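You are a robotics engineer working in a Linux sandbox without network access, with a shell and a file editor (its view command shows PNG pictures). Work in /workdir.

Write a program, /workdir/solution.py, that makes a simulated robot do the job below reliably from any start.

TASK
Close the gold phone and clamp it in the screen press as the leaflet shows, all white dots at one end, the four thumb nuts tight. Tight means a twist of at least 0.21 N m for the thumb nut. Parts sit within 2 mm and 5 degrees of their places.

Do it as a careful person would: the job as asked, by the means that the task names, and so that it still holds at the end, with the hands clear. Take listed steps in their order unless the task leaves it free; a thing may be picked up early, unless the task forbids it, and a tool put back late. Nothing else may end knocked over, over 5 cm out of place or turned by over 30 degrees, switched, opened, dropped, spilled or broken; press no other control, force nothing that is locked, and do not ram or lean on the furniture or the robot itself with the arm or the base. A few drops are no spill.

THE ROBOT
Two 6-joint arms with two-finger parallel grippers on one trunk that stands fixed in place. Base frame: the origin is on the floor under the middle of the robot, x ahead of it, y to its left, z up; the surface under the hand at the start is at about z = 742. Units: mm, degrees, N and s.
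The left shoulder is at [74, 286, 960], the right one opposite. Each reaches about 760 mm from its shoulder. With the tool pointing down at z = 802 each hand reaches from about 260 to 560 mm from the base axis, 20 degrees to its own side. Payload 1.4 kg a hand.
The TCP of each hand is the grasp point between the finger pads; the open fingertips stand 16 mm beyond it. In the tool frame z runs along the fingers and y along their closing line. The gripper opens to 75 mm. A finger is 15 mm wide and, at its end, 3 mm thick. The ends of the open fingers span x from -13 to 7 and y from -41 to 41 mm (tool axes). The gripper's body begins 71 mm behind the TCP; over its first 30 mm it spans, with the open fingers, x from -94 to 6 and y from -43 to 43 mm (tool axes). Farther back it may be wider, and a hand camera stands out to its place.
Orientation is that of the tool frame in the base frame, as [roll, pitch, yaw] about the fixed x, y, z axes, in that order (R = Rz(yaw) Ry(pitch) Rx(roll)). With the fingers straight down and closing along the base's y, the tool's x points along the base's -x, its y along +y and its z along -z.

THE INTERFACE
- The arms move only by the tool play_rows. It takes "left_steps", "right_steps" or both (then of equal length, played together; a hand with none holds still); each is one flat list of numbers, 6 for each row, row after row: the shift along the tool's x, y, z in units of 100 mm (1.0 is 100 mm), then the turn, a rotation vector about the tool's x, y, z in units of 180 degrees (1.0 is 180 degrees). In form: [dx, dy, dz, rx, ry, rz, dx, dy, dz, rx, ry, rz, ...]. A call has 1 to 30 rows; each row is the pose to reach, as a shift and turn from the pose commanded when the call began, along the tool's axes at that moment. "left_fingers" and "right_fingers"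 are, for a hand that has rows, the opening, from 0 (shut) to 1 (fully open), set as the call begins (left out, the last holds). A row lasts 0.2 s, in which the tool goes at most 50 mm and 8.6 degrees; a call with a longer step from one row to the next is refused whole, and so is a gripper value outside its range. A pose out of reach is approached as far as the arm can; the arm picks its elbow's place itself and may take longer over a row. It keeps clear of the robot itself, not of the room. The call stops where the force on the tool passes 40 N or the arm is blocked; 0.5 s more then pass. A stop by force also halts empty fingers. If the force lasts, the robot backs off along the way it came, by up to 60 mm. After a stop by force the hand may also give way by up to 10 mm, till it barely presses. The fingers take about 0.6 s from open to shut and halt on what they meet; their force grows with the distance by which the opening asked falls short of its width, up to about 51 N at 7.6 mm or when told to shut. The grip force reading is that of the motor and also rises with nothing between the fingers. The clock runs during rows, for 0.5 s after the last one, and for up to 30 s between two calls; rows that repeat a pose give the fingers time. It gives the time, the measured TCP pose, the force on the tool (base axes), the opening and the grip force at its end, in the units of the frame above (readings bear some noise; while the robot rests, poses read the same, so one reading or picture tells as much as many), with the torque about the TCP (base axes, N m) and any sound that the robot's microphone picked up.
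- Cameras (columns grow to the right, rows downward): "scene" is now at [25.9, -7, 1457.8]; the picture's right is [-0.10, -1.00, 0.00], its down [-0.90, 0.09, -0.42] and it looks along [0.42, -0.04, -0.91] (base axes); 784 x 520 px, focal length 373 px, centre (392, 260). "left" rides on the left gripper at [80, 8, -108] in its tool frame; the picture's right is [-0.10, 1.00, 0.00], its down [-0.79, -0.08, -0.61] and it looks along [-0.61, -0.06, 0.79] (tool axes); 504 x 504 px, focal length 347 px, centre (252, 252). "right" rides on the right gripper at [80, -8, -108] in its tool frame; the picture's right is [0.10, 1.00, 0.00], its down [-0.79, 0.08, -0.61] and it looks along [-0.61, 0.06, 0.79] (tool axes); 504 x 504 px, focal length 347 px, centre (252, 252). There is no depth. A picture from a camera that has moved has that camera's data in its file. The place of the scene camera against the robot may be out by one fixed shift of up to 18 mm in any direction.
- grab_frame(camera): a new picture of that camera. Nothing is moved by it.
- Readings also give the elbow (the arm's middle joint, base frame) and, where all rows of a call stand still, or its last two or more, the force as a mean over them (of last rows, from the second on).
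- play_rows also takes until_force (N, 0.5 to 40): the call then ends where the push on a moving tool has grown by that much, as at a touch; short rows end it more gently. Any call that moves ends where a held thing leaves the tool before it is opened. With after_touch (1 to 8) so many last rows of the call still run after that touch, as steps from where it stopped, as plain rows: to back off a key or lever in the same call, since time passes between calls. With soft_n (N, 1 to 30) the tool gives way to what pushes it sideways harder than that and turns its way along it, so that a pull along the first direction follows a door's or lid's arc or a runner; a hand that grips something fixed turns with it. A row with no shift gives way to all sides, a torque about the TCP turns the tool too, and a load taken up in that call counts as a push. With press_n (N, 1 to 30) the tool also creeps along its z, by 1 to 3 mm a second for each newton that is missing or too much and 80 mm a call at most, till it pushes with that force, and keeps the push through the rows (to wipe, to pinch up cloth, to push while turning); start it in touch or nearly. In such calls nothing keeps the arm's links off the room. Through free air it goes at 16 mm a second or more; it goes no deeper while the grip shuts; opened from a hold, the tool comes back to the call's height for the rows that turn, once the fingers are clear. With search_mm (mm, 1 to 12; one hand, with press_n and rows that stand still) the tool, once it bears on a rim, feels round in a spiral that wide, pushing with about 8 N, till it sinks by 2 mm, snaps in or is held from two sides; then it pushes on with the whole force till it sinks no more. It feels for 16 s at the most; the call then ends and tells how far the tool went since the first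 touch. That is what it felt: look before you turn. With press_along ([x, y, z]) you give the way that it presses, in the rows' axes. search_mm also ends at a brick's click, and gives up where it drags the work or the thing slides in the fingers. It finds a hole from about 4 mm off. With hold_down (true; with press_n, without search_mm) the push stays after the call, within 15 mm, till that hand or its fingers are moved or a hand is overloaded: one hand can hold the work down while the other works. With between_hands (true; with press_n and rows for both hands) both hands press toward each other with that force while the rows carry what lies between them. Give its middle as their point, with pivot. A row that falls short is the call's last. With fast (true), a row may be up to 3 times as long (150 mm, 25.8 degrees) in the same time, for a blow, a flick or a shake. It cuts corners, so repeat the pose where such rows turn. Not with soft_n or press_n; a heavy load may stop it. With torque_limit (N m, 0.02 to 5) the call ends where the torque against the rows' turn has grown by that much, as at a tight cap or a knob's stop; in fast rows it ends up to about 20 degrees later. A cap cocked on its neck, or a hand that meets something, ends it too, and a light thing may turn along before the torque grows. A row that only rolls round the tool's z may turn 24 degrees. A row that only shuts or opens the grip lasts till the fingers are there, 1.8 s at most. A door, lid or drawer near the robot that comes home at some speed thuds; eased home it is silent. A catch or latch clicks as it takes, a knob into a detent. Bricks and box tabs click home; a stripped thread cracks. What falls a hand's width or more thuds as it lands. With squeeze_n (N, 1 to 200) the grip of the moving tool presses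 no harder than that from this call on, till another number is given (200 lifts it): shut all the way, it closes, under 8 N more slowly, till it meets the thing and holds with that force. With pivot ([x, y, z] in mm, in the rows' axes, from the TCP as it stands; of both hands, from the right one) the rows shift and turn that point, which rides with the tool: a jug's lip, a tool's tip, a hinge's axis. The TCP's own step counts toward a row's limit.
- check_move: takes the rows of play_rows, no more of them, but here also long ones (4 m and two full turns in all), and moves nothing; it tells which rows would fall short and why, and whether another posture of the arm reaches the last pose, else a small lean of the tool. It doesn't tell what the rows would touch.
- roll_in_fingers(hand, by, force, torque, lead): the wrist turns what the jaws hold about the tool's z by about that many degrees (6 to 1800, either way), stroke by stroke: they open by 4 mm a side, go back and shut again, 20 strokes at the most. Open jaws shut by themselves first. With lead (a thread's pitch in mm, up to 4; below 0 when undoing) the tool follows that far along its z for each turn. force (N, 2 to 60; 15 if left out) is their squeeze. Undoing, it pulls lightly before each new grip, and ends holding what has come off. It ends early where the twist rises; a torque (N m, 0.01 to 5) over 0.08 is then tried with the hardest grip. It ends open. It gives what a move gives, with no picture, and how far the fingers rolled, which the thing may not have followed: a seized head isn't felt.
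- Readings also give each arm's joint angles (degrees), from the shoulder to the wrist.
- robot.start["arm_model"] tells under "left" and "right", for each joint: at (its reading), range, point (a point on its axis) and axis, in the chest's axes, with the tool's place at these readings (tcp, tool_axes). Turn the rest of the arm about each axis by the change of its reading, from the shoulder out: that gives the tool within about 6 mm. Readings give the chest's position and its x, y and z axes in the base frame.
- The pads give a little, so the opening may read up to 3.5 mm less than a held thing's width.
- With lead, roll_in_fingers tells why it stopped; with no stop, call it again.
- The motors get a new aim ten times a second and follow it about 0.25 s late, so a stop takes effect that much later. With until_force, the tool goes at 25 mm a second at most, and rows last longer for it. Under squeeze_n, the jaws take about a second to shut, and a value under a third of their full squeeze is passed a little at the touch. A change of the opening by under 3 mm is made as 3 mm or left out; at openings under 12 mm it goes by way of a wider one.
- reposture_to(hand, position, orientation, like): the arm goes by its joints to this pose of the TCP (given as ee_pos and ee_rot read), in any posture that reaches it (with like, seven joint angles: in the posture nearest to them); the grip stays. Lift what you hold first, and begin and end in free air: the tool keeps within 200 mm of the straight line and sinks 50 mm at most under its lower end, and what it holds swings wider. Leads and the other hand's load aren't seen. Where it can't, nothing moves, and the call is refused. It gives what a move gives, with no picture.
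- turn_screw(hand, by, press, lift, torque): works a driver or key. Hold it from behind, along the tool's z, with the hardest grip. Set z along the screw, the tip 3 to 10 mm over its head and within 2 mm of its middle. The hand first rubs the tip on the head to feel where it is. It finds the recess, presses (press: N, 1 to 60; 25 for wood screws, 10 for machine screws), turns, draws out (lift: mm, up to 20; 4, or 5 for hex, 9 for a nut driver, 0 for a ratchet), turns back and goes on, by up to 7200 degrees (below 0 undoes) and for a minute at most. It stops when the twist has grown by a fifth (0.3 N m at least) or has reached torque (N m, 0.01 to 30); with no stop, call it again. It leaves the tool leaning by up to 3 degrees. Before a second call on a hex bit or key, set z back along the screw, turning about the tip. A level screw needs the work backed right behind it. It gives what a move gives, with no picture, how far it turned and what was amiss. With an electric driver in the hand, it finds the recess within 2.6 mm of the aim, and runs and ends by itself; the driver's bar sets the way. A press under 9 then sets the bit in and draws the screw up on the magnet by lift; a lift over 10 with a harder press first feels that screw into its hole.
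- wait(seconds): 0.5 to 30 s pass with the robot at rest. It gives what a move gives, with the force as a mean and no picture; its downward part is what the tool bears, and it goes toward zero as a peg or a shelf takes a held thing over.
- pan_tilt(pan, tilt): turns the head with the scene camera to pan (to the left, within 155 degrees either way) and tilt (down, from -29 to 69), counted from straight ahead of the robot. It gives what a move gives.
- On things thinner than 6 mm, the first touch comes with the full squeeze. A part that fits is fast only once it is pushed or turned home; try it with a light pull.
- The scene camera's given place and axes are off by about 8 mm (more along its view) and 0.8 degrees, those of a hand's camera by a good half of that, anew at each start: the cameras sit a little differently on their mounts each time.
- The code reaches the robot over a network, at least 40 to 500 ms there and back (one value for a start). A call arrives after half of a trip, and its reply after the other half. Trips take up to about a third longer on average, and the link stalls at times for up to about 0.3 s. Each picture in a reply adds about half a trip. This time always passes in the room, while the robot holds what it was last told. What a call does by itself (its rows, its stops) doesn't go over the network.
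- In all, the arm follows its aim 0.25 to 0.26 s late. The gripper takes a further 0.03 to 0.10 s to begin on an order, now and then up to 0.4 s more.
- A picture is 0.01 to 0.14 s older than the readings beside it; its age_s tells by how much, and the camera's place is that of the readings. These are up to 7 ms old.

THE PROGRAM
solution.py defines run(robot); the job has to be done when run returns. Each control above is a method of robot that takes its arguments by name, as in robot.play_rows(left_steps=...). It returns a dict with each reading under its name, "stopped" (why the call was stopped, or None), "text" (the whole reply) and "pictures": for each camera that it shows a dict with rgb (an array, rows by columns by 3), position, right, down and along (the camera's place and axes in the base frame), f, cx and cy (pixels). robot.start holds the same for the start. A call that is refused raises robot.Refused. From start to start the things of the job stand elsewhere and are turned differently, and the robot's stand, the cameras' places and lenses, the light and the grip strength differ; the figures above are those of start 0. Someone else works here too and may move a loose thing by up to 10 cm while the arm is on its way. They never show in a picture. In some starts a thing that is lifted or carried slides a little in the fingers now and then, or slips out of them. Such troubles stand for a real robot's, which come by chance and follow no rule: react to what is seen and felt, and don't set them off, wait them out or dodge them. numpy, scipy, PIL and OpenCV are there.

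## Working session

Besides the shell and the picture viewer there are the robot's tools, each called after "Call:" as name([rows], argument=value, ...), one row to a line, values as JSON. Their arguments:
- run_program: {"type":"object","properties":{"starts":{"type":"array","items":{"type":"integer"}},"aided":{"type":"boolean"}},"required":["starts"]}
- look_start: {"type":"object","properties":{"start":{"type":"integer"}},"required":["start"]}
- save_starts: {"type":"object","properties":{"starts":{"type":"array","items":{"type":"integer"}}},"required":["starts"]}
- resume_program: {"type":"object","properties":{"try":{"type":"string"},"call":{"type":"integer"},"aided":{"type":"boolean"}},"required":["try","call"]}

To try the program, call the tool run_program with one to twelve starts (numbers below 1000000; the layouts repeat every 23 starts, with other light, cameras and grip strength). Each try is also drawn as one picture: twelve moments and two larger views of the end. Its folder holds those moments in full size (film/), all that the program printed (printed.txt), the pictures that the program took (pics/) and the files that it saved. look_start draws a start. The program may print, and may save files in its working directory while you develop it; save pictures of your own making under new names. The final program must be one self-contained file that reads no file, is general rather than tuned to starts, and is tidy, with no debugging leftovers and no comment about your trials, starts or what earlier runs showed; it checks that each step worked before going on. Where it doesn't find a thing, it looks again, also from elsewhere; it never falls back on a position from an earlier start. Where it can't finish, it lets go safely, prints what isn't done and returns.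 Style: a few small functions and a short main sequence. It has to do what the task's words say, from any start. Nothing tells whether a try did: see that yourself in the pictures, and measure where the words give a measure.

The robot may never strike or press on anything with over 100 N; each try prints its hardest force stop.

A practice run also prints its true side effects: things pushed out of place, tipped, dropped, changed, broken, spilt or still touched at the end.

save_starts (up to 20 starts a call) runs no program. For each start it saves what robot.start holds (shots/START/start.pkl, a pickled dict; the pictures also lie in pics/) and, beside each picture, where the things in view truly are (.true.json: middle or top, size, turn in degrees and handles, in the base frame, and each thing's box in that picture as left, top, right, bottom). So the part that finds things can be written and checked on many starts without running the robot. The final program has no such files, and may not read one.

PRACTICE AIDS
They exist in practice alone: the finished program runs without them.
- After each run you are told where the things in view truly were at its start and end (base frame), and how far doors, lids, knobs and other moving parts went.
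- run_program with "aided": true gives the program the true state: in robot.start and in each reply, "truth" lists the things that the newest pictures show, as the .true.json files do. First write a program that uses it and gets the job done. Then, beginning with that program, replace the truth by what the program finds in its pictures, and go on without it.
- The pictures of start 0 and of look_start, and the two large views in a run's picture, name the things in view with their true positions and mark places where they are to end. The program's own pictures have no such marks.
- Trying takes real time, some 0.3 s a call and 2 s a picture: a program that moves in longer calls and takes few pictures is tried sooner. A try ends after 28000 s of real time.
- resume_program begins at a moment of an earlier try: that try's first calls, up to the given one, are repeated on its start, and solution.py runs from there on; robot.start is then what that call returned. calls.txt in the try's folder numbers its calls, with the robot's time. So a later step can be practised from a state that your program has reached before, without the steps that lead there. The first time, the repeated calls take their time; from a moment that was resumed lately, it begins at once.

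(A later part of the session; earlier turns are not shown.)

```bash
cd /workdir && cat s/h_skills.py s/i_parts.py s/z_main.py
```

```text
# ---------------------------------------------------------------- looking round

HEAD_POSES = ((10, 55), (20, 60), (0, 50))
WRIST_POSES = ((0, 0, 0, 140), (20, 20, 50, 110), (-10, -20, -50, 110), (25, -15, 0, 100))


def travel(bench, arm, goal, load=None, wanted_gap=22.0):
    """Takes an arm round the obstacles to these joint angles, gently at both ends."""
    speed = (35, 7.5) if load else (50, 14)
    path = np.vstack([arm.joints, arm.spaced([arm.joints, *route(bench, arm, np.array(goal), load, wanted_gap)], *speed)])
    setting_out, arriving = 0.6 * path[0] + 0.4 * path[1], path[-1] + np.outer((0.45, 0.15, 0), path[-2] - path[-1])
    arm.follow([setting_out, *path[1:-1], *arriving], *np.multiply(speed, 1.05))


def withdraw(arm, height=LIFT, **options):
    arm.follow([raised(arm, arm.tool.pose, height)], pace=10, **options)


def is_parked(arm):
    return np.abs(arm.joints - PARKED[arm.side]).max() < 5


def park(bench, arm):
    if not is_parked(arm):
        travel(bench, arm, PARKED[arm.side], wanted_gap=40)


def fold_arms(bench):
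    """Takes the arms out of the head's view, drawing each in before it turns."""
    for arm in bench.arms:
        arm.follow([np.r_[arm.joints[0], PARKED[arm.side][1:]], np.array(PARKED[arm.side])])


def hover(bench, arm, points, weights, wrist):
    """Takes a hand, with the wrist in a given pose, to where its camera shows most of some points."""
    lean, swing, roll, height = map(float, wrist)
    places = apply(bench.mat.pose, combinations(np.arange(-160, 120, 20), np.arange(-240, 200, 20), (height,)).T)
    poses = (shift(*places.T) @ turn(Z, bearing_of(arm.side, places))
             @ turn(Y, 180 - lean) @ turn(X, swing) @ turn(Z, roll))
    sights = apply(inv(poses @ arm.camera.local), points)
    off = norm(sights[..., :2] / np.maximum(sights[..., 2:], 1) - (0, -0.3), axis=-1)
    cost = 100 * strain(arm, obstacles(bench, arm, roomy=True), poses, FULL_OPENING, 70) - np.exp(-5 * off ** 2) @ weights
    park(bench, arm.other)
    if np.isfinite(cost.min()):
        travel(bench, arm, arm.solve(poses[cost.argmin()]), wanted_gap=50)


def views(bench, last_seen):
    """Views of the bench: from the head, then from the hands, first of where things were last seen."""
    for arm in bench.arms:
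        park(bench, arm)
    for pan, down in HEAD_POSES:
        yield bench.overview(pan, down)
    for point in (*last_seen, *apply(bench.mat.pose, 0.6 * bench.mat.shape.grid(2, 3, 0))):
        if point[2] > 0:
            arm = min(bench.arms, key=lambda one: abs(norm(point - SHOULDER[one.side]) - 450))
            hover(bench, arm, [point], [100], (15, 0, 0, 120))
            yield bench.picture(arm)


def is_plain(part):
    """Whether the last view left no doubt about a part."""
    return part.seen > WELL_SEEN and part.match > 0.85 and tilt(part.pose) < 15


def survey(bench, missing, strayed=False):
    """Looks round until the missing things are found."""
    for view in views(bench, [thing.pose[:3, 3] for thing in missing]):
        if bench.mat not in missing:
            bench.track(view, NEAR if view.camera is bench.head else WIDE)
        elif not bench.find(view, bench.mat, (450, 100, SURFACE), 300):
            continue
        for part in bench.parts:
            if part not in missing and part.parent is bench.room and part.seen > WELL_SEEN and part.match < GOOD_MATCH:
                bench.find(view, part, part.pose[:3, 3], 130)
        height = {"screen": RAIL_HEIGHT * (not strayed)}
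        missing = [part for part in bench.parts if part in missing and not is_plain(part)
                   and not bench.find(view, part, apply(bench.mat.pose, (0, 0, height.get(part.kind, 0))), 370, strayed)]
        dev_view(bench, view)  #DEV
        if not missing:
            return
    raise Trouble("not found: " + ", ".join(thing.kind for thing in missing))


def calibrate(bench, arm):
    """Looks at the parts with the wrist bent several ways, which teaches the arm's errors."""
    sizes = [norm(part.shape.half) for part in bench.parts]
    for wrist, opening in zip(WRIST_POSES, (FULL_OPENING, 25, 50, FULL_OPENING)):
        hover(bench, arm, [part.pose[:3, 3] for part in bench.parts], sizes, wrist)
        arm.grip(opening)
        view = bench.picture(arm)
        if wrist is WRIST_POSES[0]:
            align(view, [arm.tool, *arm.fingers], arm.fingers, NEAR)
        bench.track(view, WIDE)


# ---------------------------------------------------------------- moving parts

SQUEEZE = {"plate": 35.0, "nut": 20.0}
WEIGHT = {"plate": 2.5}
HELD = (0.7, 0.7, 0.2, 0.5, 0.5, 1.5)
SLIDING = (0.3, 0.3, 0.15, 0.4, 0.4, 0.5)
NUDGED = (0.4, 0.4, 0.0, 0.0, 0.0, 0.3)
LET_GO = (0.7, 0.7, 0.5, 1, 1, 1)
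TOPPLED = 65.0


class Seat(NamedTuple):
    """A part's place on its parent, the height of the guides there, and how far beside and above it may be let go."""
    offset: tuple
    guides: float
    play: float
    gap: float = 0.0


def hold_of(arm, part):
    return inv(part.pose) @ arm.tool.pose


def is_holding(arm, part):
    return -5 < arm.opening - width_in(part, hold_of(arm, part)) < 2


def misfit(part, place):
    """How far each corner of a part is from its place."""
    corners = part.shape.grid(2, 2, 0) * (part.kind != "nut")
    dev_log("  misfit", part.kind, to_twist(inv(place.pose) @ part.pose), part.match)  #DEV
    return apply(inv(place.pose) @ part.pose, corners) - corners


def sight(bench, arm, part, from_afar):
    """Looks at a part, and from afar seeks it near by if it fits poorly. It must not have moved much."""
    expected = part.pose
    part.doubt((3, 3, 0, 0, 0, 3))
    view = bench.look(arm, part)
    if from_afar and part.match < SURE_MATCH and part.parent is bench.room:
        bench.find(view, part, expected[:3, 3], 130, strayed=True)
    if part.kind == "nut":
        bench.check_side(view, part)
    change = to_twist(inv(expected) @ part.pose)
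    missed = part.match < GOOD_MATCH - 0.1 and (from_afar or part.seen > WELL_SEEN)
    if missed or norm(change[:3]) > 15 or norm(change[3:]) > 12:
        raise Trouble(f"the {part.kind} is not where it was")


def approach(bench, arm, part, hold, opening):
    """Brings the fingers, opened so far, from above to a pose on a part."""
    park(bench, arm.other)
    arm.grip(max(opening, 40))
    travel(bench, arm, vantage(bench, arm, part.pose @ hold))
    sight(bench, arm, part, from_afar=True)
    if opening < 40:
        arm.grip(opening)
    travel(bench, arm, raised(arm, part.pose @ hold, LIFT))
    sight(bench, arm, part, from_afar=False)
    if np.isinf(strain(arm, obstacles(bench, arm, part), part.pose @ hold[None], opening - 4)).all():
        raise Trouble(f"the {part.kind} has to be taken another way")
    arm.steer(shift(z=2) @ part.pose @ hold, 1.3, 2.5, tries=6)
    arm.steer(shift(z=-0.7) @ part.pose @ hold, 3, 0.9, tries=5)
    dev_log("  pick miss", arm.miss(part.pose @ hold))  #DEV


def pick(bench, arm, part, hold):
    approach(bench, arm, part, hold, width_in(part, hold) + (14 if part.parent is bench.room else 6))
    arm.grip(0, SQUEEZE.get(part.kind, 17.0))
    dev_log("  grip", part.kind, width_in(part, hold), arm.opening)  #DEV
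    if not is_holding(arm, part):
        raise Trouble(f"the {part.kind} was not gripped")
    off = to_twist(inv(arm.tool.pose) @ part.pose @ hold)
    part.hang(arm.tool, from_twist(off * (1, 0, 1, 1, 1, part.kind in ROUND_WIDTH)) @ inv(hold), HELD)
    arm.hold, arm.weight = hold, WEIGHT.get(part.kind, 0.3)
    bench.look(arm, part)
    dev_log("  held", to_twist(inv(hold) @ hold_of(arm, part)), part.match)  #DEV
    withdraw(arm)


def push(bench, part, arm, start, move):
    """Pushes a part with the shut fingertips, and finds it again."""
    approach(bench, arm, part, start, 3)
    path = shift(*np.outer(move, (0.1, 0.4, 0.7, 1, 0.9))) @ shift(z=-4) @ part.pose @ start
    arm.follow(arm.solve(path), pace=5)
    withdraw(arm)
    survey(bench, [part], strayed=True)
    dev_mark(bench, "pushed")  #DEV


def check_press(bench):
    if bench.base.seen > WELL_SEEN and bench.base.match < 0.3:
        raise Trouble("the press is not where it was")


def watch(bench, arm, part):
    """Looks at the part in the hand, which may have slid, and at what it may have nudged."""
    if not is_holding(arm, part):
        raise Trouble(f"the {part.kind} has slipped out")
    part.doubt(SLIDING)
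    for other in bench.parts:
        other.doubt(NUDGED if other is not part else EXACT)
    bench.look(arm, part)


def lower(bench, arm, part, seat):
    """Lowers a held part past its guides until it is seen to be seated. If it sticks, tries nearer and farther too."""
    def over(height):
        return shift(*aside * np.cross(arm.tool.pose[:3, Y], (0, 0, 1))) @ bench.place.pose @ shift(z=height) @ hold_of(arm, part)

    entered, aside = max(seat.guides - 4, seat.guides / 3, seat.gap), 0.0
    travel(bench, arm, raised(arm, over(seat.guides), LIFT), part)
    dev_fault(bench, arm, part)  #DEV
    watch(bench, arm, part)
    for leeway, next_way in ((1.0, 0), (1.1, -1), (1.3, 1), (1.6, 0)):
        check_press(bench)
        arm.steer(over(seat.guides + 4), 2.5, 2.5)
        watch(bench, arm, part)
        arm.steer(over(seat.guides + 2), 0.6, 1.2, tries=8)
        arm.steer(over(entered), 0.7, 1.5, tries=5)
        stuck = arm.miss(over(entered))[Z] < -2.5
        if not stuck:
            arm.steer(over(seat.gap or -0.8), 2, 1, tries=5)
        watch(bench, arm, part)
        off, aside = misfit(part, bench.place), stuck * next_way * seat.play
        if max(np.abs(off[:, :2]).max() / seat.play, (off[:, Z].mean() - seat.gap) / (0.8 + 0.06 * seat.guides)) < leeway:
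            return
        if part.match < 0.3:
            break
    raise Trouble(f"the {part.kind} does not go down")


def let_go(arm):
    arm.weight = 0.0
    arm.follow([arm.solve(shift(z=8) @ arm.tool.pose)], pace=2.5, **arm.fingers_to(arm.opening + 6))
    withdraw(arm, LIFT - 8)


def put(bench, arm, part, seat):
    """Puts the part in the hand at the place that the bench has in mind."""
    lower(bench, arm, part, seat)
    part.hang(bench.place.parent, inv(bench.place.parent.pose) @ shift(z=-seat.gap) @ part.pose, LET_GO)
    let_go(arm)


def lay_down(bench, arm, part, spot):
    """Lays the part in the hand on a free spot."""
    travel(bench, arm, raised(arm, spot @ arm.hold, LIFT), part)
    watch(bench, arm, part)
    arm.steer(spot @ shift(z=3) @ arm.hold, 5, 2.5, tries=5)
    arm.steer(spot @ arm.hold, 6, 1.2, tries=5)
    watch(bench, arm, part)
    bench.lay(part, part.pose if tilt(part.pose) > TOPPLED else levelled(part.pose, spot[2, 3]))
    let_go(arm)


def turn_up(bench, part):
    """Turns a toppled part towards upright, or brings it to where that can be done. A flat one is left to tip over."""
    plan = plan_turn(bench, part)
    if not plan:
        return loosen(bench, part, may_clear=False)
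    arm, hold, release, spot = plan
    pick(bench, arm, part, hold)
    arm.hold = release
    lay_down(bench, arm, part, spot)
    if part.kind != "nut":
        survey(bench, [part], strayed=True)
    dev_mark(bench, "turned")  #DEV


def free_hand(bench, arm):
    """Empties a hand and lifts it clear. What it holds is set aside; what it has lost is taken to lie under it."""
    arm.rest()
    for part in bench.parts:
        if part.parent is arm.tool and is_holding(arm, part):
            spot = spot_for(bench, arm, part, arm.hold, arm.hold)
            if spot is None:
                raise Trouble(f"there is no room for the {part.kind}")
            withdraw(arm)
            return lay_down(bench, arm, part, spot)
        if part.parent is arm.tool:
            bench.lay(part, resting(part.shape, part.pose, bench.supports(part)))
            part.match = 0.0
    let_go(arm)


def recover(bench, part):
    """Frees the hands, and seeks the part at work and the press if they were not seen where they should be."""
    for arm in bench.arms:
        if not is_parked(arm):
            free_hand(bench, arm)
    lost = [thing for thing in (bench.base, part) if thing.match < GOOD_MATCH and (thing is part or thing.seen > WELL_SEEN)]
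    if lost:
        survey(bench, lost, strayed=True)


def persist(bench, part, step, tries):
    """Repeats a step, which is told how often it has been tried, until it gives a result."""
    trouble, bumps = None, 0
    for count in range(tries):
        try:
            if trouble:
                recover(bench, part)
            trouble = None
            if result := step(count):
                return result
        except Trouble as error:
            trouble, bumps = error, bumps + isinstance(error, Bump)
            dev_log("TROUBLE", trouble)  #DEV
            dev_mark(bench, "trouble")  #DEV
            if bumps > 2:
                break
    raise trouble or Trouble(f"the {part.kind} is not in its place")


def loosen(bench, part, may_clear):
    """Makes a part easier to hold: moves what is in the way, or else pushes it."""
    cost, plan = (0, plan_drag(bench, part)) if in_phone(bench, part) else plan_push(bench, part)
    if may_clear and cost > 0 and (other := in_the_way(bench, part, cost)):
        bring(bench, other, bench.room, free_spots(bench, other))
    elif plan:
        push(bench, part, *plan)
    else:
        raise Trouble(f"the {part.kind} cannot be reached")


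def is_seated(bench, arm, part, seat, leeway):
    bench.look(arm, part)
    off = misfit(part, bench.place)
    dev_mark(bench, part.kind)  #DEV
    excess = max(norm(off.mean(0)[:2]) - seat.play - 0.5, np.abs(off).max() - 3.5, off[:, Z].max() - 1.3 - 0.06 * seat.guides)
    return part.match > GOOD_MATCH - 0.3 * leeway and excess < leeway


def bring(bench, part, parent, places, seat=None):
    """Brings a part to one of its places on a parent, by way of free spots where the arms need that."""
    tried = []
    dev_flip(bench, part)  #DEV

    def step(count):
        if tilt(part.pose) > TOPPLED:
            return turn_up(bench, part)
        if part.parent is bench.room and least_effort(bench, part) > AWKWARD + count:
            return loosen(bench, part, may_clear=parent is not bench.room)
        arm, hold, target, place = plan_transfer(bench, part, parent, places, tried)
        tried.append((arm, hold))
        pick(bench, arm, part, hold)
        if target is bench.room:
            lay_down(bench, arm, part, place)
            return parent is bench.room
        bench.place.hang(parent, place, EXACT)
        put(bench, arm, part, seat)
        return is_seated(bench, arm, part, seat, leeway=0.07 * count)

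    persist(bench, part, step, tries=20)


def fit(bench, part, parent, seat):
    """Fits a part into a seat on a parent, with the parent's heading."""
    headings = np.arange(0, 360, max(30, SYMMETRY.get(part.kind, 360)))
    bring(bench, part, parent, shift(*seat.offset) @ turn(Z, headings), seat)


def cover(bench, pad, phone):
    """Lays a pad on the phone, midway between the phone's middle and that of the press."""
    x, y, _ = apply(inv(bench.base.pose), phone.pose[:3, 3]) / 2
    fit(bench, pad, bench.base, Seat((x, y, 31), guides=0, play=0.8, gap=1.5))


# ---------------------------------------------------------------- the job

def get_ready(bench):
    fold_arms(bench)
    survey(bench, [bench.mat, *bench.parts])
    for arm in bench.arms[::-1]:
        calibrate(bench, arm)
    bench.rails.hang(bench.room, levelled(bench.screen.pose, SURFACE), EXACT)
    dev_mark(bench, "calibrated")  #DEV


def leaflet(bench):
    """The steps in their order. Each part gets the heading of the base, which puts all white dots at one end."""
    base, plate, pad, second_pad, screen, phone, battery, *nuts, board = bench.parts
    return [("finding the parts", get_ready),
            ("first pad", fit, pad, base, Seat((0, 0, 16.5), guides=8, play=1.3)),
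            ("phone", fit, phone, base, Seat((0, 0, 21.7), guides=3, play=1.3)),
            ("board", fit, board, phone, Seat((*BOARD_POCKET, 1.3), guides=1.5, play=0.9)),
            ("battery", fit, battery, phone, Seat((*BATTERY_POCKET, 1.3), guides=1.5, play=0.9)),
            ("screen", fit, screen, phone, Seat((0, 0, 6.3), guides=1, play=0.9)),
            ("second pad", cover, second_pad, phone),
            ("plate", fit, plate, base, Seat((0, 0, 36), guides=19, play=1.3, gap=1.5)),
            *[("a nut", fit_nut, nut, stud) for nut, stud in zip(nuts, STUDS[[0, 2, 1, 3]])],
            ("tightening the nuts", tighten_all, nuts)]


def stand_clear(bench):
    for arm in bench.arms:
        try:
            if any(part.parent is arm.tool for part in bench.parts) or arm.tool.pose[2, 3] < SURFACE + 80:
                free_hand(bench, arm)
            park(bench, arm)
        except (Trouble, bench.robot.Refused) as trouble:
            print(f"The {arm.side} hand is not clear: {trouble}.")


def run(robot):
    robot = DevRobot(robot)  #DEV
    bench = Bench(robot)
    steps = leaflet(bench)
    dev_resume(bench, steps)  #DEV
    for done, (_, action, *details) in enumerate(steps):
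        _DEV["left"] = len(steps) - done + _DEV.get("cut", 0)  #DEV
        try:
            action(bench, *details)
        except (Trouble, robot.Refused) as trouble:
            print(f"Stopped: {trouble}. Not done:", ", ".join(step[0] for step in steps[done:]))
            break
    stand_clear(bench)
    bench.overview(*HEAD_POSES[0])  #DEV
    dev_mark(bench, "end")  #DEV
```

```bash
cd /workdir && cat s/j_nuts.py s/e_arm.py s/f_bench.py
```

```text
# ---------------------------------------------------------------- thumb nuts

PITCH, THREAD_START, NEARLY_HOME = 1.25, 48.5, 6 * 360 - 15
NUT_OPENING, NUT_CORNERS, STROKE_STEP = 42.0, 26.0, 7.5
TIGHT, TAUT = 0.34, 0.08


def plan_strokes(bench, nut, spans):
    """The arm and its holds round a nut, clockwise, that make the longest and easiest stroke of these."""
    options = []
    for arm, lean in itertools.product(bench.arms, (8.0, 16.0, 24.0, 32.0)):
        azimuths = bearing_of(arm.side, nut.pose[:3, 3]) - heading(nut.pose) - STROKE_STEP * np.arange(-15, 16)
        holds = leaning_holds(0.0, 6.0, azimuths, lean)
        cost = strain(arm, obstacles(bench, arm, nut), nut.pose @ holds, NUT_OPENING, 10) + 0.3 * is_parked(arm)
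        options += [((1 + cost[a:a + count + 1].mean() + lean / 60) / count, arm, holds[a:a + count + 1])
                    for count in np.int64(np.divide(spans, STROKE_STEP)) for a in range(len(cost) - count)]
    cost, arm, holds = min(options, key=lambda option: option[0])
    dev_log("strokes", cost, arm.side, len(holds), 180 - tilt(holds[0]))  #DEV
    if not np.isfinite(cost):
        raise Trouble("a nut cannot be reached")
    return arm, holds


def reach_nut(bench, arm, nut, hold):
    park(bench, arm.other)
    if abs(arm.opening - NUT_OPENING) > 3:
        arm.grip(NUT_OPENING)
    travel(bench, arm, raised(arm, nut.pose @ hold, LIFT))
    bench.base.doubt((1, 1, 0, 0, 0, 1))
    bench.look(arm, nut)
    check_press(bench)
    arm.steer(nut.pose @ hold, 2, 1.2)


def wind(nut, degrees):
    nut.wound += degrees
    nut.local = nut.local @ shift(z=-PITCH * degrees / 360)


def turned_since(arm, start):
    return (10 - heading(arm.tool.pose @ inv(start))) % 360 - 10


def stroke(arm, nut, degrees):
    """Grips a nut lightly and turns it clockwise; the first stroke presses it onto the thread."""
    start, (swing, press) = arm.tool.pose, (23, 1) if nut.wound else (12, 3)
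    angles = np.linspace(0, -degrees - 1, int(degrees / swing) + 2)[1:]
    path = arm.solve(shift(z=-press) @ nut.pose @ turn(Z, angles) @ hold_of(arm, nut))
    try:
        arm.follow(np.clip(path, JOINT_LOW, JOINT_HIGH), 60, swing + 1, **arm.fingers_to(0, 20))
    finally:
        wind(nut, turned_since(arm, start) * is_holding(arm, nut))
        dev_log("stroke", degrees, nut.wound, arm.opening, arm.twist, arm.miss(arm.frames(path[-1])[-1]), dev_truth(arm.robot, nut))  #DEV
    if not is_holding(arm, nut):
        raise Trouble("a nut was not gripped")
    arm.own_twist += 0.1 * np.clip(arm.twist, -0.1, 0.1)


def swing_back(arm, nut, holds):
    path = arm.solve(shift(z=1) @ nut.pose @ holds[::3])
    arm.follow(path[path[:, 5] < max(arm.joints[5] - 5, path[1, 5])][::-1], 60, 24, **arm.fingers_to(NUT_OPENING))
    arm.steer(nut.pose @ holds[0], 2.5, 2)


def check_height(bench, arm, nut):
    """Takes back counted turns which a nut is seen not to have made."""
    nut.forget(1.0, (0.1, 0.1, 1.5, 0.1, 0.1, 0.1))
    bench.look(arm, nut)
    behind = nut.error[2, 3]
    dev_log("  behind", behind, nut.match)  #DEV
    nut.forget(1.0, (0.1, 0.1, 0.3, 0.1, 0.1, 0.1))
    if behind > 1.5:
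        wind(nut, -min(nut.wound, (behind - 0.7) * 360 / PITCH))


def run_down(bench, nut):
    """Winds a nut down until it is nearly home. Any farther, and it would tilt the plate."""
    arm, holds = plan_strokes(bench, nut, (45, 90, 135, 180, 225))
    reach_nut(bench, arm, nut, holds[0])
    for _ in range(60):
        stroke(arm, nut, np.clip(NEARLY_HOME - nut.wound, 5, STROKE_STEP * (len(holds) - 1)))
        if nut.wound > NEARLY_HOME - 12:
            check_height(bench, arm, nut)
        if nut.wound > NEARLY_HOME - 12:
            withdraw(arm, **arm.fingers_to(NUT_OPENING))
            return True
        swing_back(arm, nut, holds)
    raise Trouble("a nut does not run down")


def grip_flats(arm, nut, holds):
    """Takes the hardest grip, a little farther round if the fingers met the nut's corners."""
    arm.grip(0)
    if arm.opening > NUT_CORNERS:
        arm.grip(NUT_OPENING)
        arm.steer(nut.pose @ holds[3], 2, 1.2)
        arm.grip(0)
    if not is_holding(arm, nut):
        raise Trouble("a nut was not gripped")


def tighten(bench, nut, most):
    """Turns a nut in small steps until the wrist feels it tight. Tells by how many degrees it gave way."""
    arm, holds = plan_strokes(bench, nut, (45, most + 30))
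    reach_nut(bench, arm, nut, holds[0])
    grip_flats(arm, nut, holds)
    slack, hold, angle = arm.tool.pose, hold_of(arm, nut), 0.0
    while arm.twist < TIGHT and angle < STROKE_STEP * (len(holds) - 4):
        if arm.twist < TAUT:
            slack = arm.tool.pose
        angle += 0.7 + 5 * (TIGHT - max(arm.twist, -TAUT))
        arm.play([arm.solve(shift(z=1) @ nut.pose @ turn(Z, -angle) @ hold)])
        dev_log("  twist", arm.twist, heading(arm.tool.pose), arm.opening, arm.miss(nut.pose @ holds[0])[2], dev_truth(arm.robot, nut))  #DEV
    given = max(1.0, turned_since(arm, slack)) if arm.twist >= TIGHT else most
    dev_log("tightened", given, arm.twist, arm.opening, arm.own_twist, "low", arm.miss(nut.pose @ holds[0])[2])  #DEV
    withdraw(arm, **arm.fingers_to(NUT_OPENING))
    dev_mark(bench, "tight")  #DEV
    return given


def fit_nut(bench, nut, stud):
    fit(bench, nut, bench.base, Seat((*stud, THREAD_START), guides=8, play=2.2))
    nut.hang(bench.base, shift(*stud, THREAD_START), (0.1, 0.1, 0.3, 0.1, 0.1, 0.1))
    persist(bench, bench.base, lambda _: run_down(bench, nut), 4)
    dev_mark(bench, "run down")  #DEV


def tighten_all(bench, nuts):
    """Tightens the nuts crosswise, a little at a time, until a whole round finds each one tight."""
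    for most in (30, 45, 60, 90, 90, 90, 90, 90):
        if max(persist(bench, bench.base, lambda _: tighten(bench, nut, most), 4) for nut in nuts) < 6:
            return
    raise Trouble("the nuts do not stay tight")


# ---------------------------------------------------------------- arms

FRICTION = np.array([0.28, 1.0, 0.6, 0.7, 0.62, 0.5])
JOINT_SIGMAS = (1.0, 1.5, 2.0, 3.5, 3.5, 3.5)
SLACK = (0.6, 0.6, 0.6, 0.15, 0.15, 0.15)
PARKED = {"left": (35.0, -16.0, 104.0, 92.0, 0.0, 0.0), "right": (24.0, -22.0, 98.0, 92.0, 0.0, 0.0)}
STIFFNESS = np.array([24.4, 24.4, 24.4, 3.0, 3.0, 3.0])
IDLE = FRICTION * 0.3
ROUGHNESS = (0.12, 0.1, 0.2, 0.1, 0.06, 0.03)
HEED = np.array([1, 1, 0.5, 0.4, 0.4, 0.8])
FULL_OPENING, LEAST_BEND = 75.0, 18.0


def camera_pose(picture):
    u, _, v = np.linalg.svd(np.stack([picture["right"], picture["down"], picture["along"]], 1))
    return from_axes(u @ v, picture["position"])


class Arm:
    """One arm: its readings, its learnt errors and its basic moves."""

    def __init__(self, robot, side, room):
        self.robot, self.side, self.links, self.other = robot, side, [], None
        self.hold, self.weight, self.own_twist = np.eye(4), 0.0, 0.09
        joint_sigmas = [(0.3, 0.3, 0.3, *(0.1 + sigma * np.eye(3)[axis])) for axis, sigma in zip(AXES, JOINT_SIGMAS)]
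        for sigma in ((6, 6, 6, 0.7, 0.7, 0.7), *joint_sigmas, SLACK):
            self.links.append(Node(room.belief, (self.links or [room])[-1], np.eye(4), sigma))
        self.tool = self.links[-1]
        self.tool.shape = PALM
        self.fingers = [Node(room.belief, self.tool, np.eye(4), (0.1, 0.15, 0.1, 0.1, 0.1, 0.1), FINGERS[way])
                        for way in (1, -1)]
        self.read(robot.start)
        mount = inv(self.measured) @ camera_pose(robot.start["pictures"][side])
        self.camera = Node(room.belief, self.tool, mount, (3, 3, 5, 0.4, 0.4, 0.4))
        self.command, self.pictured = self.measured, self.joints

    def read(self, reply):
        axes = Rotation.from_euler("xyz", reply[self.side + "_ee_rot"], degrees=True).as_matrix()
        self.measured = from_axes(axes, reply[self.side + "_ee_pos"])
        self.joints = joints_for(self.side, self.measured)
        self.opening = reply[self.side + "_gripper_width"]
        self.twist = reply[self.side + "_torque"][2] - self.own_twist
        for link, step in zip(self.links, self.steps(self.joints)):
            link.local = step
        for node, way in zip(self.fingers, (1, -1)):
            node.local = shift(y=way * self.opening / 2)

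    @property
    def aim(self):
        return joints_for(self.side, self.command)

    @property
    def offsets(self):
        return np.array([to_twist(link.error)[3 + axis] for link, axis in zip(self.links[1:], AXES)])

    def steps(self, joints):
        """The steps from link to link. Near full stretch, the errors of the joints cost some reach."""
        stretch = 1 / np.sin(np.radians(np.maximum(joints[..., 2], LEAST_BEND) / 2))
        return link_steps(self.side, joints, FOREARM - 0.0073 * (stretch * self.offsets[1:4].sum()) ** 2)

    def frames(self, joints):
        """Where the links truly are at these joint readings."""
        return chained(step @ link.error for step, link in zip(self.steps(joints), self.links))

    def solve(self, poses, rounds=6):
        """The joint readings at which the tool is truly at these poses."""
        nominal, offsets = poses, self.offsets
        for _ in range(rounds):
            joints = joints_for(self.side, nominal, LEAST_BEND + offsets[2])
            nominal = tool_pose(self.side, joints) @ inv(self.frames(joints - offsets)[-1]) @ poses
        return joints_for(self.side, nominal, LEAST_BEND + offsets[2]) - offsets

    def rest(self):
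        self.read(self.robot.wait(seconds=0.5))

    def play(self, path, **options):
        """Plays joint angles as rows."""
        poses = tool_pose(self.side, np.clip(path, JOINT_LOW - 3, JOINT_HIGH + 2))
        for first in range(0, len(poses), 30):
            part = poses[first:first + 30]
            rows = np.array([to_twist(step) for step in inv(self.command) @ part]) / np.repeat((100, 180), 3)
            reply = self.robot.play_rows(**{self.side + "_steps": rows.ravel().tolist()}, **options)
            self.read(reply)
            self.command = part[-1]
            if reply["stopped"] or "out of reach" in reply["text"]:
                self.other.read(reply)
                self.command, self.other.command = self.measured, self.other.measured
                why = reply["stopped"] or "out of reach"
                raise (Bump if "force" in why or "blocked" in why else Trouble)(f"the {self.side} arm: {why}")

    def spaced(self, waypoints, pace, swing=7.5):
        """Fills in joint angles so that the tool goes at most `pace` mm and `swing` degrees a row."""
        path = []
        for a, b in zip(waypoints, waypoints[1:]):
            poses = tool_pose(self.side, np.linspace(a, b, 5))
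            steps = 4 * np.array([to_twist(step) for step in inv(poses[:-1]) @ poses[1:]])
            count = int(max(norm(steps[:, :3], axis=1).max() / pace, norm(steps[:, 3:], axis=1).max() / swing)) + 1
            path += list(np.linspace(a, b, count + 1)[1:])

    def follow(self, waypoints, pace=35.0, swing=7.5, **options):
        """Moves through joint angles, aiming ahead of each joint by most of what its friction holds it back."""
        path = self.spaced([self.joints, *waypoints], pace, swing)
        ahead = path + self.sag() + 0.7 * FRICTION * np.clip(np.diff([self.joints, *path], axis=0) / 0.1, -1, 1)
        fast = swing > 8
        rows = self.spaced([self.aim, *ahead], *((140, 25.5) if fast else (48, 8.4)))
        self.play([self.aim, *rows] if "squeeze_n" in options else rows, fast=fast, **options)

    def miss(self, pose):
        """Shift and turn, in the room's axes, from where the tool truly is to a pose."""
        tool = self.tool.pose
        return np.r_[pose[:3, 3] - tool[:3, 3], to_twist(pose @ inv(tool))[3:]]

    def lever(self):
        """The tool's shift and turn for a degree of each joint."""
        return 10 * np.array([self.miss(pose) for pose in self.frames(self.joints + 0.1 * np.eye(6))[-1]]).T

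    def sag(self):
        """How far the aim has to lead the joints to bear the weight in the hand."""
        return self.weight * self.lever()[2] / STIFFNESS

    def ease(self, joints):
        self.play(joints + np.outer((0.55, 0.2, 0), self.aim - joints))

    def correction(self, miss):
        """Joint changes that make up for a miss with as few joints as will do, since each one sticks and slips."""
        used = combinations(*[(0, 1)] * 6).T
        levers, wanted = self.lever() * HEED[:, None] * used[:, None], (miss * HEED)[:, None]
        changes = np.linalg.solve(levers.swapaxes(1, 2) @ levers + 0.2 * np.eye(6), levers.swapaxes(1, 2) @ wanted)
        cost = ((levers @ changes - wanted) ** 2 + 0.2 * changes ** 2).sum((1, 2)) + used @ ROUGHNESS
        return changes[cost.argmin(), :, 0]

    def steer(self, pose, beside, above, tries=10):
        """Goes straight to a pose and corrects the aim until the readings agree, within these margins."""
        if norm(self.miss(pose) * (1, 1, 1, 3, 3, 3)) > 7:
            self.follow([self.solve(pose)], pace=5)
        for _ in range(tries):
            miss = self.miss(pose)
            dev_log("    steer", miss)  #DEV
            if norm(np.delete(miss * HEED, Z)) < beside and abs(miss[Z]) < above:
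                return
            change, lag = self.correction(np.clip(miss, -4, 4)), self.aim - self.joints - self.sag()
            way = np.sign(change.round(6))
            lag = np.where(way, way * np.maximum(way * lag, 0.6 * FRICTION) + 0.8 * change, np.clip(lag, -IDLE, IDLE))
            self.ease(self.joints + self.sag() + np.clip(lag, -FRICTION - 1.2, FRICTION + 1.2))

    def fingers_to(self, opening, squeeze=200.0):
        return {self.side + "_fingers": min(1.0, opening / FULL_OPENING), "squeeze_n": squeeze}

    def grip(self, opening, squeeze=200.0):
        self.play([self.aim], **self.fingers_to(opening, squeeze))


# ---------------------------------------------------------------- the bench as the robot knows it

KINDS = ("base", "plate", "pad", "pad", "screen", "phone", "battery", "nut", "nut", "nut", "nut", "board")
LYING = (4, 4, 0.1, 0.1, 0.1, 5)
EXACT, NOWHERE = np.zeros(6), shift(z=-SURFACE)
LEAST_MERIT = {"mat": 1.02, "nut": 1.15, "battery": 1.05, "board": 0.85, "phone": 0.75}


class Bench:
    """The robot, the mat and the parts, and the ways to look at them."""

    def __init__(self, robot):
        self.robot, self.belief = robot, Belief()
        self.room = Node(self.belief, None, np.eye(4), EXACT, DECK)
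        self.arms = [Arm(robot, side, self.room) for side in SHOULDER]
        self.arms[1].other, self.arms[0].other = self.arms
        self.head, self.place = (Node(self.belief, self.room, np.eye(4), EXACT) for _ in range(2))
        self.mat, self.rails, *self.parts = [Node(self.belief, self.room, NOWHERE, EXACT, SHAPES[kind], kind)
                                             for kind in ("mat", "rails", *KINDS)]
        self.base, self.screen, self.phone = (self.parts[KINDS.index(kind)] for kind in ("base", "screen", "phone"))

    def scenery(self):
        hands = [node for arm in self.arms for node in (arm.tool, *arm.fingers)]
        return [self.mat, self.room, *hands, *[thing for thing in (self.rails, *self.parts) if thing.pose[2, 3] > 0]]

    def picture(self, arm):
        """A view from a hand, taken once the arm has stopped swinging."""
        for _ in range(5):
            picture = self.robot.grab_frame(camera=arm.side)["pictures"][arm.side]
            swing = to_twist(inv(arm.measured @ arm.camera.local) @ camera_pose(picture))
            if norm(swing[:3]) < 2 and norm(swing[3:]) < 0.35:
                break
            dev_log("  swinging", swing)  #DEV
            arm.rest()
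        travelled = norm((arm.joints - arm.pictured) * (1, 1, 0.5, 0.5, 0.5, 0.3))
        arm.tool.forget(min(1.0, 0.1 + travelled / 40), SLACK)
        arm.pictured = arm.joints
        return View(picture, arm.camera)

    def overview(self, pan, down):
        self.robot.pan_tilt(pan=pan, tilt=down)
        self.robot.wait(seconds=0.5)
        picture = self.robot.grab_frame(camera="scene")["pictures"]["scene"]
        self.head.hang(self.room, camera_pose(picture), (12, 12, 15, 0.6, 0.6, 0.6))
        return View(picture, self.head)

    def track(self, view, schedule):
        """Fits all that is known to a view, and turns round the parts that show their mark at the other end."""
        things = self.scenery()
        wanted = [thing for thing in things if thing.kind != "robot" or thing.parent is view.camera.parent]
        align(view, things, wanted, schedule)
        for part in self.parts:
            marked = part.kind not in SYMMETRY and part.parent is self.room and view.camera is not self.head
            if marked and part.seen > WELL_SEEN and part.match > GOOD_MATCH and view.shows_reversed(things, part):
                dev_log("REVERSED", part.kind)  #DEV
                self.lay(part, part.pose @ turn(Z, 180.0))
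                align(view, things, [part], NEAR)
        dev_view(self, view)  #DEV

    def look(self, arm, part):
        """Updates the belief from a hand's view; with more doubt if the part at work or the press fits poorly."""
        view, before = self.picture(arm), self.belief.save()
        self.track(view, NEAR)
        matches = {thing: thing.match for thing in (part, self.base) if thing.seen > WELL_SEEN}
        if min(matches.values(), default=1) < SURE_MATCH:
            first = self.belief.save()
            self.belief.restore(before)
            arm.tool.doubt((3, 3, 3, 0.7, 0.7, 0.7))
            self.base.doubt((3, 3, 0, 0, 0, 3))
            part.doubt((4, 4, 1.5, 3, 3, 6))
            self.track(view, WIDE)
            dev_log("  second look", list(matches.values()), [thing.match for thing in matches])  #DEV
            if sum(thing.match - match for thing, match in matches.items()) < 0.08:
                self.belief.restore(first)
        return view

    def lay(self, part, pose):
        """Takes a part to lie at a pose: flat if that is all on the mat, else the more roughly the more it leans."""
        corners = apply(inv(self.mat.pose) @ pose, part.shape.foot(pose, 2, 2))
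        flat = part is self.mat or (np.abs(corners) < (*(self.mat.shape.half + 3), 1)).all()
        lean = min(8.0, 2.5 + tilt(pose) / 4)
        part.hang(self.room, pose, LYING if flat else (4, 4, 1 + lean / 4, lean, lean, 3 + lean))

    def on_bench(self, pose, margin=0):
        x, y, _ = apply(inv(self.mat.pose), pose[:3, 3])
        return abs(x) < 210 - margin and margin - 320 < y < 290 - margin

    def supports(self, part):
        return [thing for thing in self.scenery() if thing.kind != "robot" and thing is not part and not thing.rests_on(part)]

    def settled(self, view, part, pose):
        """Where a part that is seen at this pose truly lies: along the line of sight, where it meets what is there."""
        sight = pose[:3, 3] - view.camera.pose[:3, 3]
        poses = shift(*np.outer(sight / sight[Z], SURFACE + np.arange(60, -4, -2) - pose[2, 3])) @ pose
        foot = apply(poses, part.shape.foot(pose, 13, 7) * (0.85, 0.85, 1))
        sunk = (tops(self.supports(part), foot) > foot[..., Z] - 1).mean(1)
        return poses[np.argmax(sunk >= min(0.07, sunk.max()))]

    def perches(self, view, part, pose):
        """The ways in which a part that is seen at this pose may lean on other things."""
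        steps = {"nut": (20, 45, 90), "board": (18, 38, 58), "battery": (18, 38, 58)}.get(part.kind, (10, 24))
        way, angle = combinations(range(0, 360, 45), steps)
        leaning = shift(z=0.6 * part.shape.face) @ turn(Z, way) @ turn(X, angle) @ turn(Z, -way) @ shift(z=-0.6 * part.shape.face)
        return [self.settled(view, part, one) for one in pose @ leaning]

    def try_pose(self, view, part, pose, strayed):
        """How well a part fits a view when it is matched from this pose on, and the belief that results."""
        before = self.belief.save()
        for _ in range(1 + (tilt(pose) > 30)):
            self.lay(part, pose)
            align(view, self.scenery(), [part], NEAR if view.camera is not self.head or part is self.mat else FINE)
            pose = part.pose
        hidden = strayed and part.kind != "nut" and not view.shows_face(self.scenery(), part)
        credible = part.seen > WELL_SEEN / (1 + (part is self.mat)) and not hidden
        result = part.match * credible, self.belief.save()
        self.belief.restore(before)
        return result

    def check_side(self, view, nut):
        """Takes a nut to lie the other way up if that fits the view better."""
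        match, belief = self.try_pose(view, nut, nut.pose @ nut.shape.upturned(), False)
        if match > max(SURE_MATCH, nut.match, self.try_pose(view, nut, nut.pose, False)[0]):
            dev_log("OTHER SIDE", match, nut.match)  #DEV
            self.belief.restore(belief)

    def guesses(self, view, part, around, radius, strayed):
        """Likeness and pose of the few spots in a view that look most like a part."""
        before = self.belief.save()
        ground = [thing for thing in self.scenery() if thing is not part and (thing is self.mat or thing.rests_on(part))]
        others = [thing for thing in self.scenery()
                  if thing not in (part, *ground) and (not strayed or thing.kind in ("robot", part.kind))]
        found, may_flip = [], strayed and part.kind in ("board", "battery")
        for attitude, least in ((np.eye(4), 0.12), (part.shape.upturned(), 0.45))[:1 + may_flip]:
            part.hang(self.room, shift(*around) @ turn(Z, heading(part.pose)), LYING)
            found += [(likeness, pose) for likeness, pose in likely_poses(view, part, attitude, ground, others, radius)
                      if likeness > least and (self.on_bench(pose) if ground else pose[:2, 0] @ pose[:2, 3] > 0)]
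        self.belief.restore(before)
        found.sort(key=lambda guess: -guess[0])
        return [(likeness, pose) for likeness, pose in found[:3] if likeness > 0.7 * found[0][0]]

    def find(self, view, part, around, radius, strayed=False):
        """Seeks a part in a view, near a point at the height of its foot. One that has strayed may lie on others."""
        def rate(likeness, poses):
            for pose in poses:
                match, belief = self.try_pose(view, part, pose, strayed)
                options.append((match + likeness, belief))
                dev_find(self, part, belief, match, likeness)  #DEV

        least = LEAST_MERIT.get(part.kind, 0.9) + 0.1 * (strayed and part.kind != "nut")
        options, guesses = [(least, self.belief.save())], self.guesses(view, part, around, radius, strayed)
        for likeness, pose in guesses:
            rate(likeness, [pose, self.settled(view, part, pose)] if strayed else [pose])
        for likeness, pose in guesses[:2]:
            if strayed and part is not self.base and max(merit for merit, _ in options) < likeness + 0.85:
                rate(likeness - 0.1, self.perches(view, part, pose))
        merit, belief = max(options, key=lambda option: option[0])
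        self.belief.restore(belief)
        dev_log("found" if merit > least else "not found", part.kind, part.pose[:3, 3], heading(part.pose), tilt(part.pose), part.match, merit, len(options))  #DEV
        return merit > least
```

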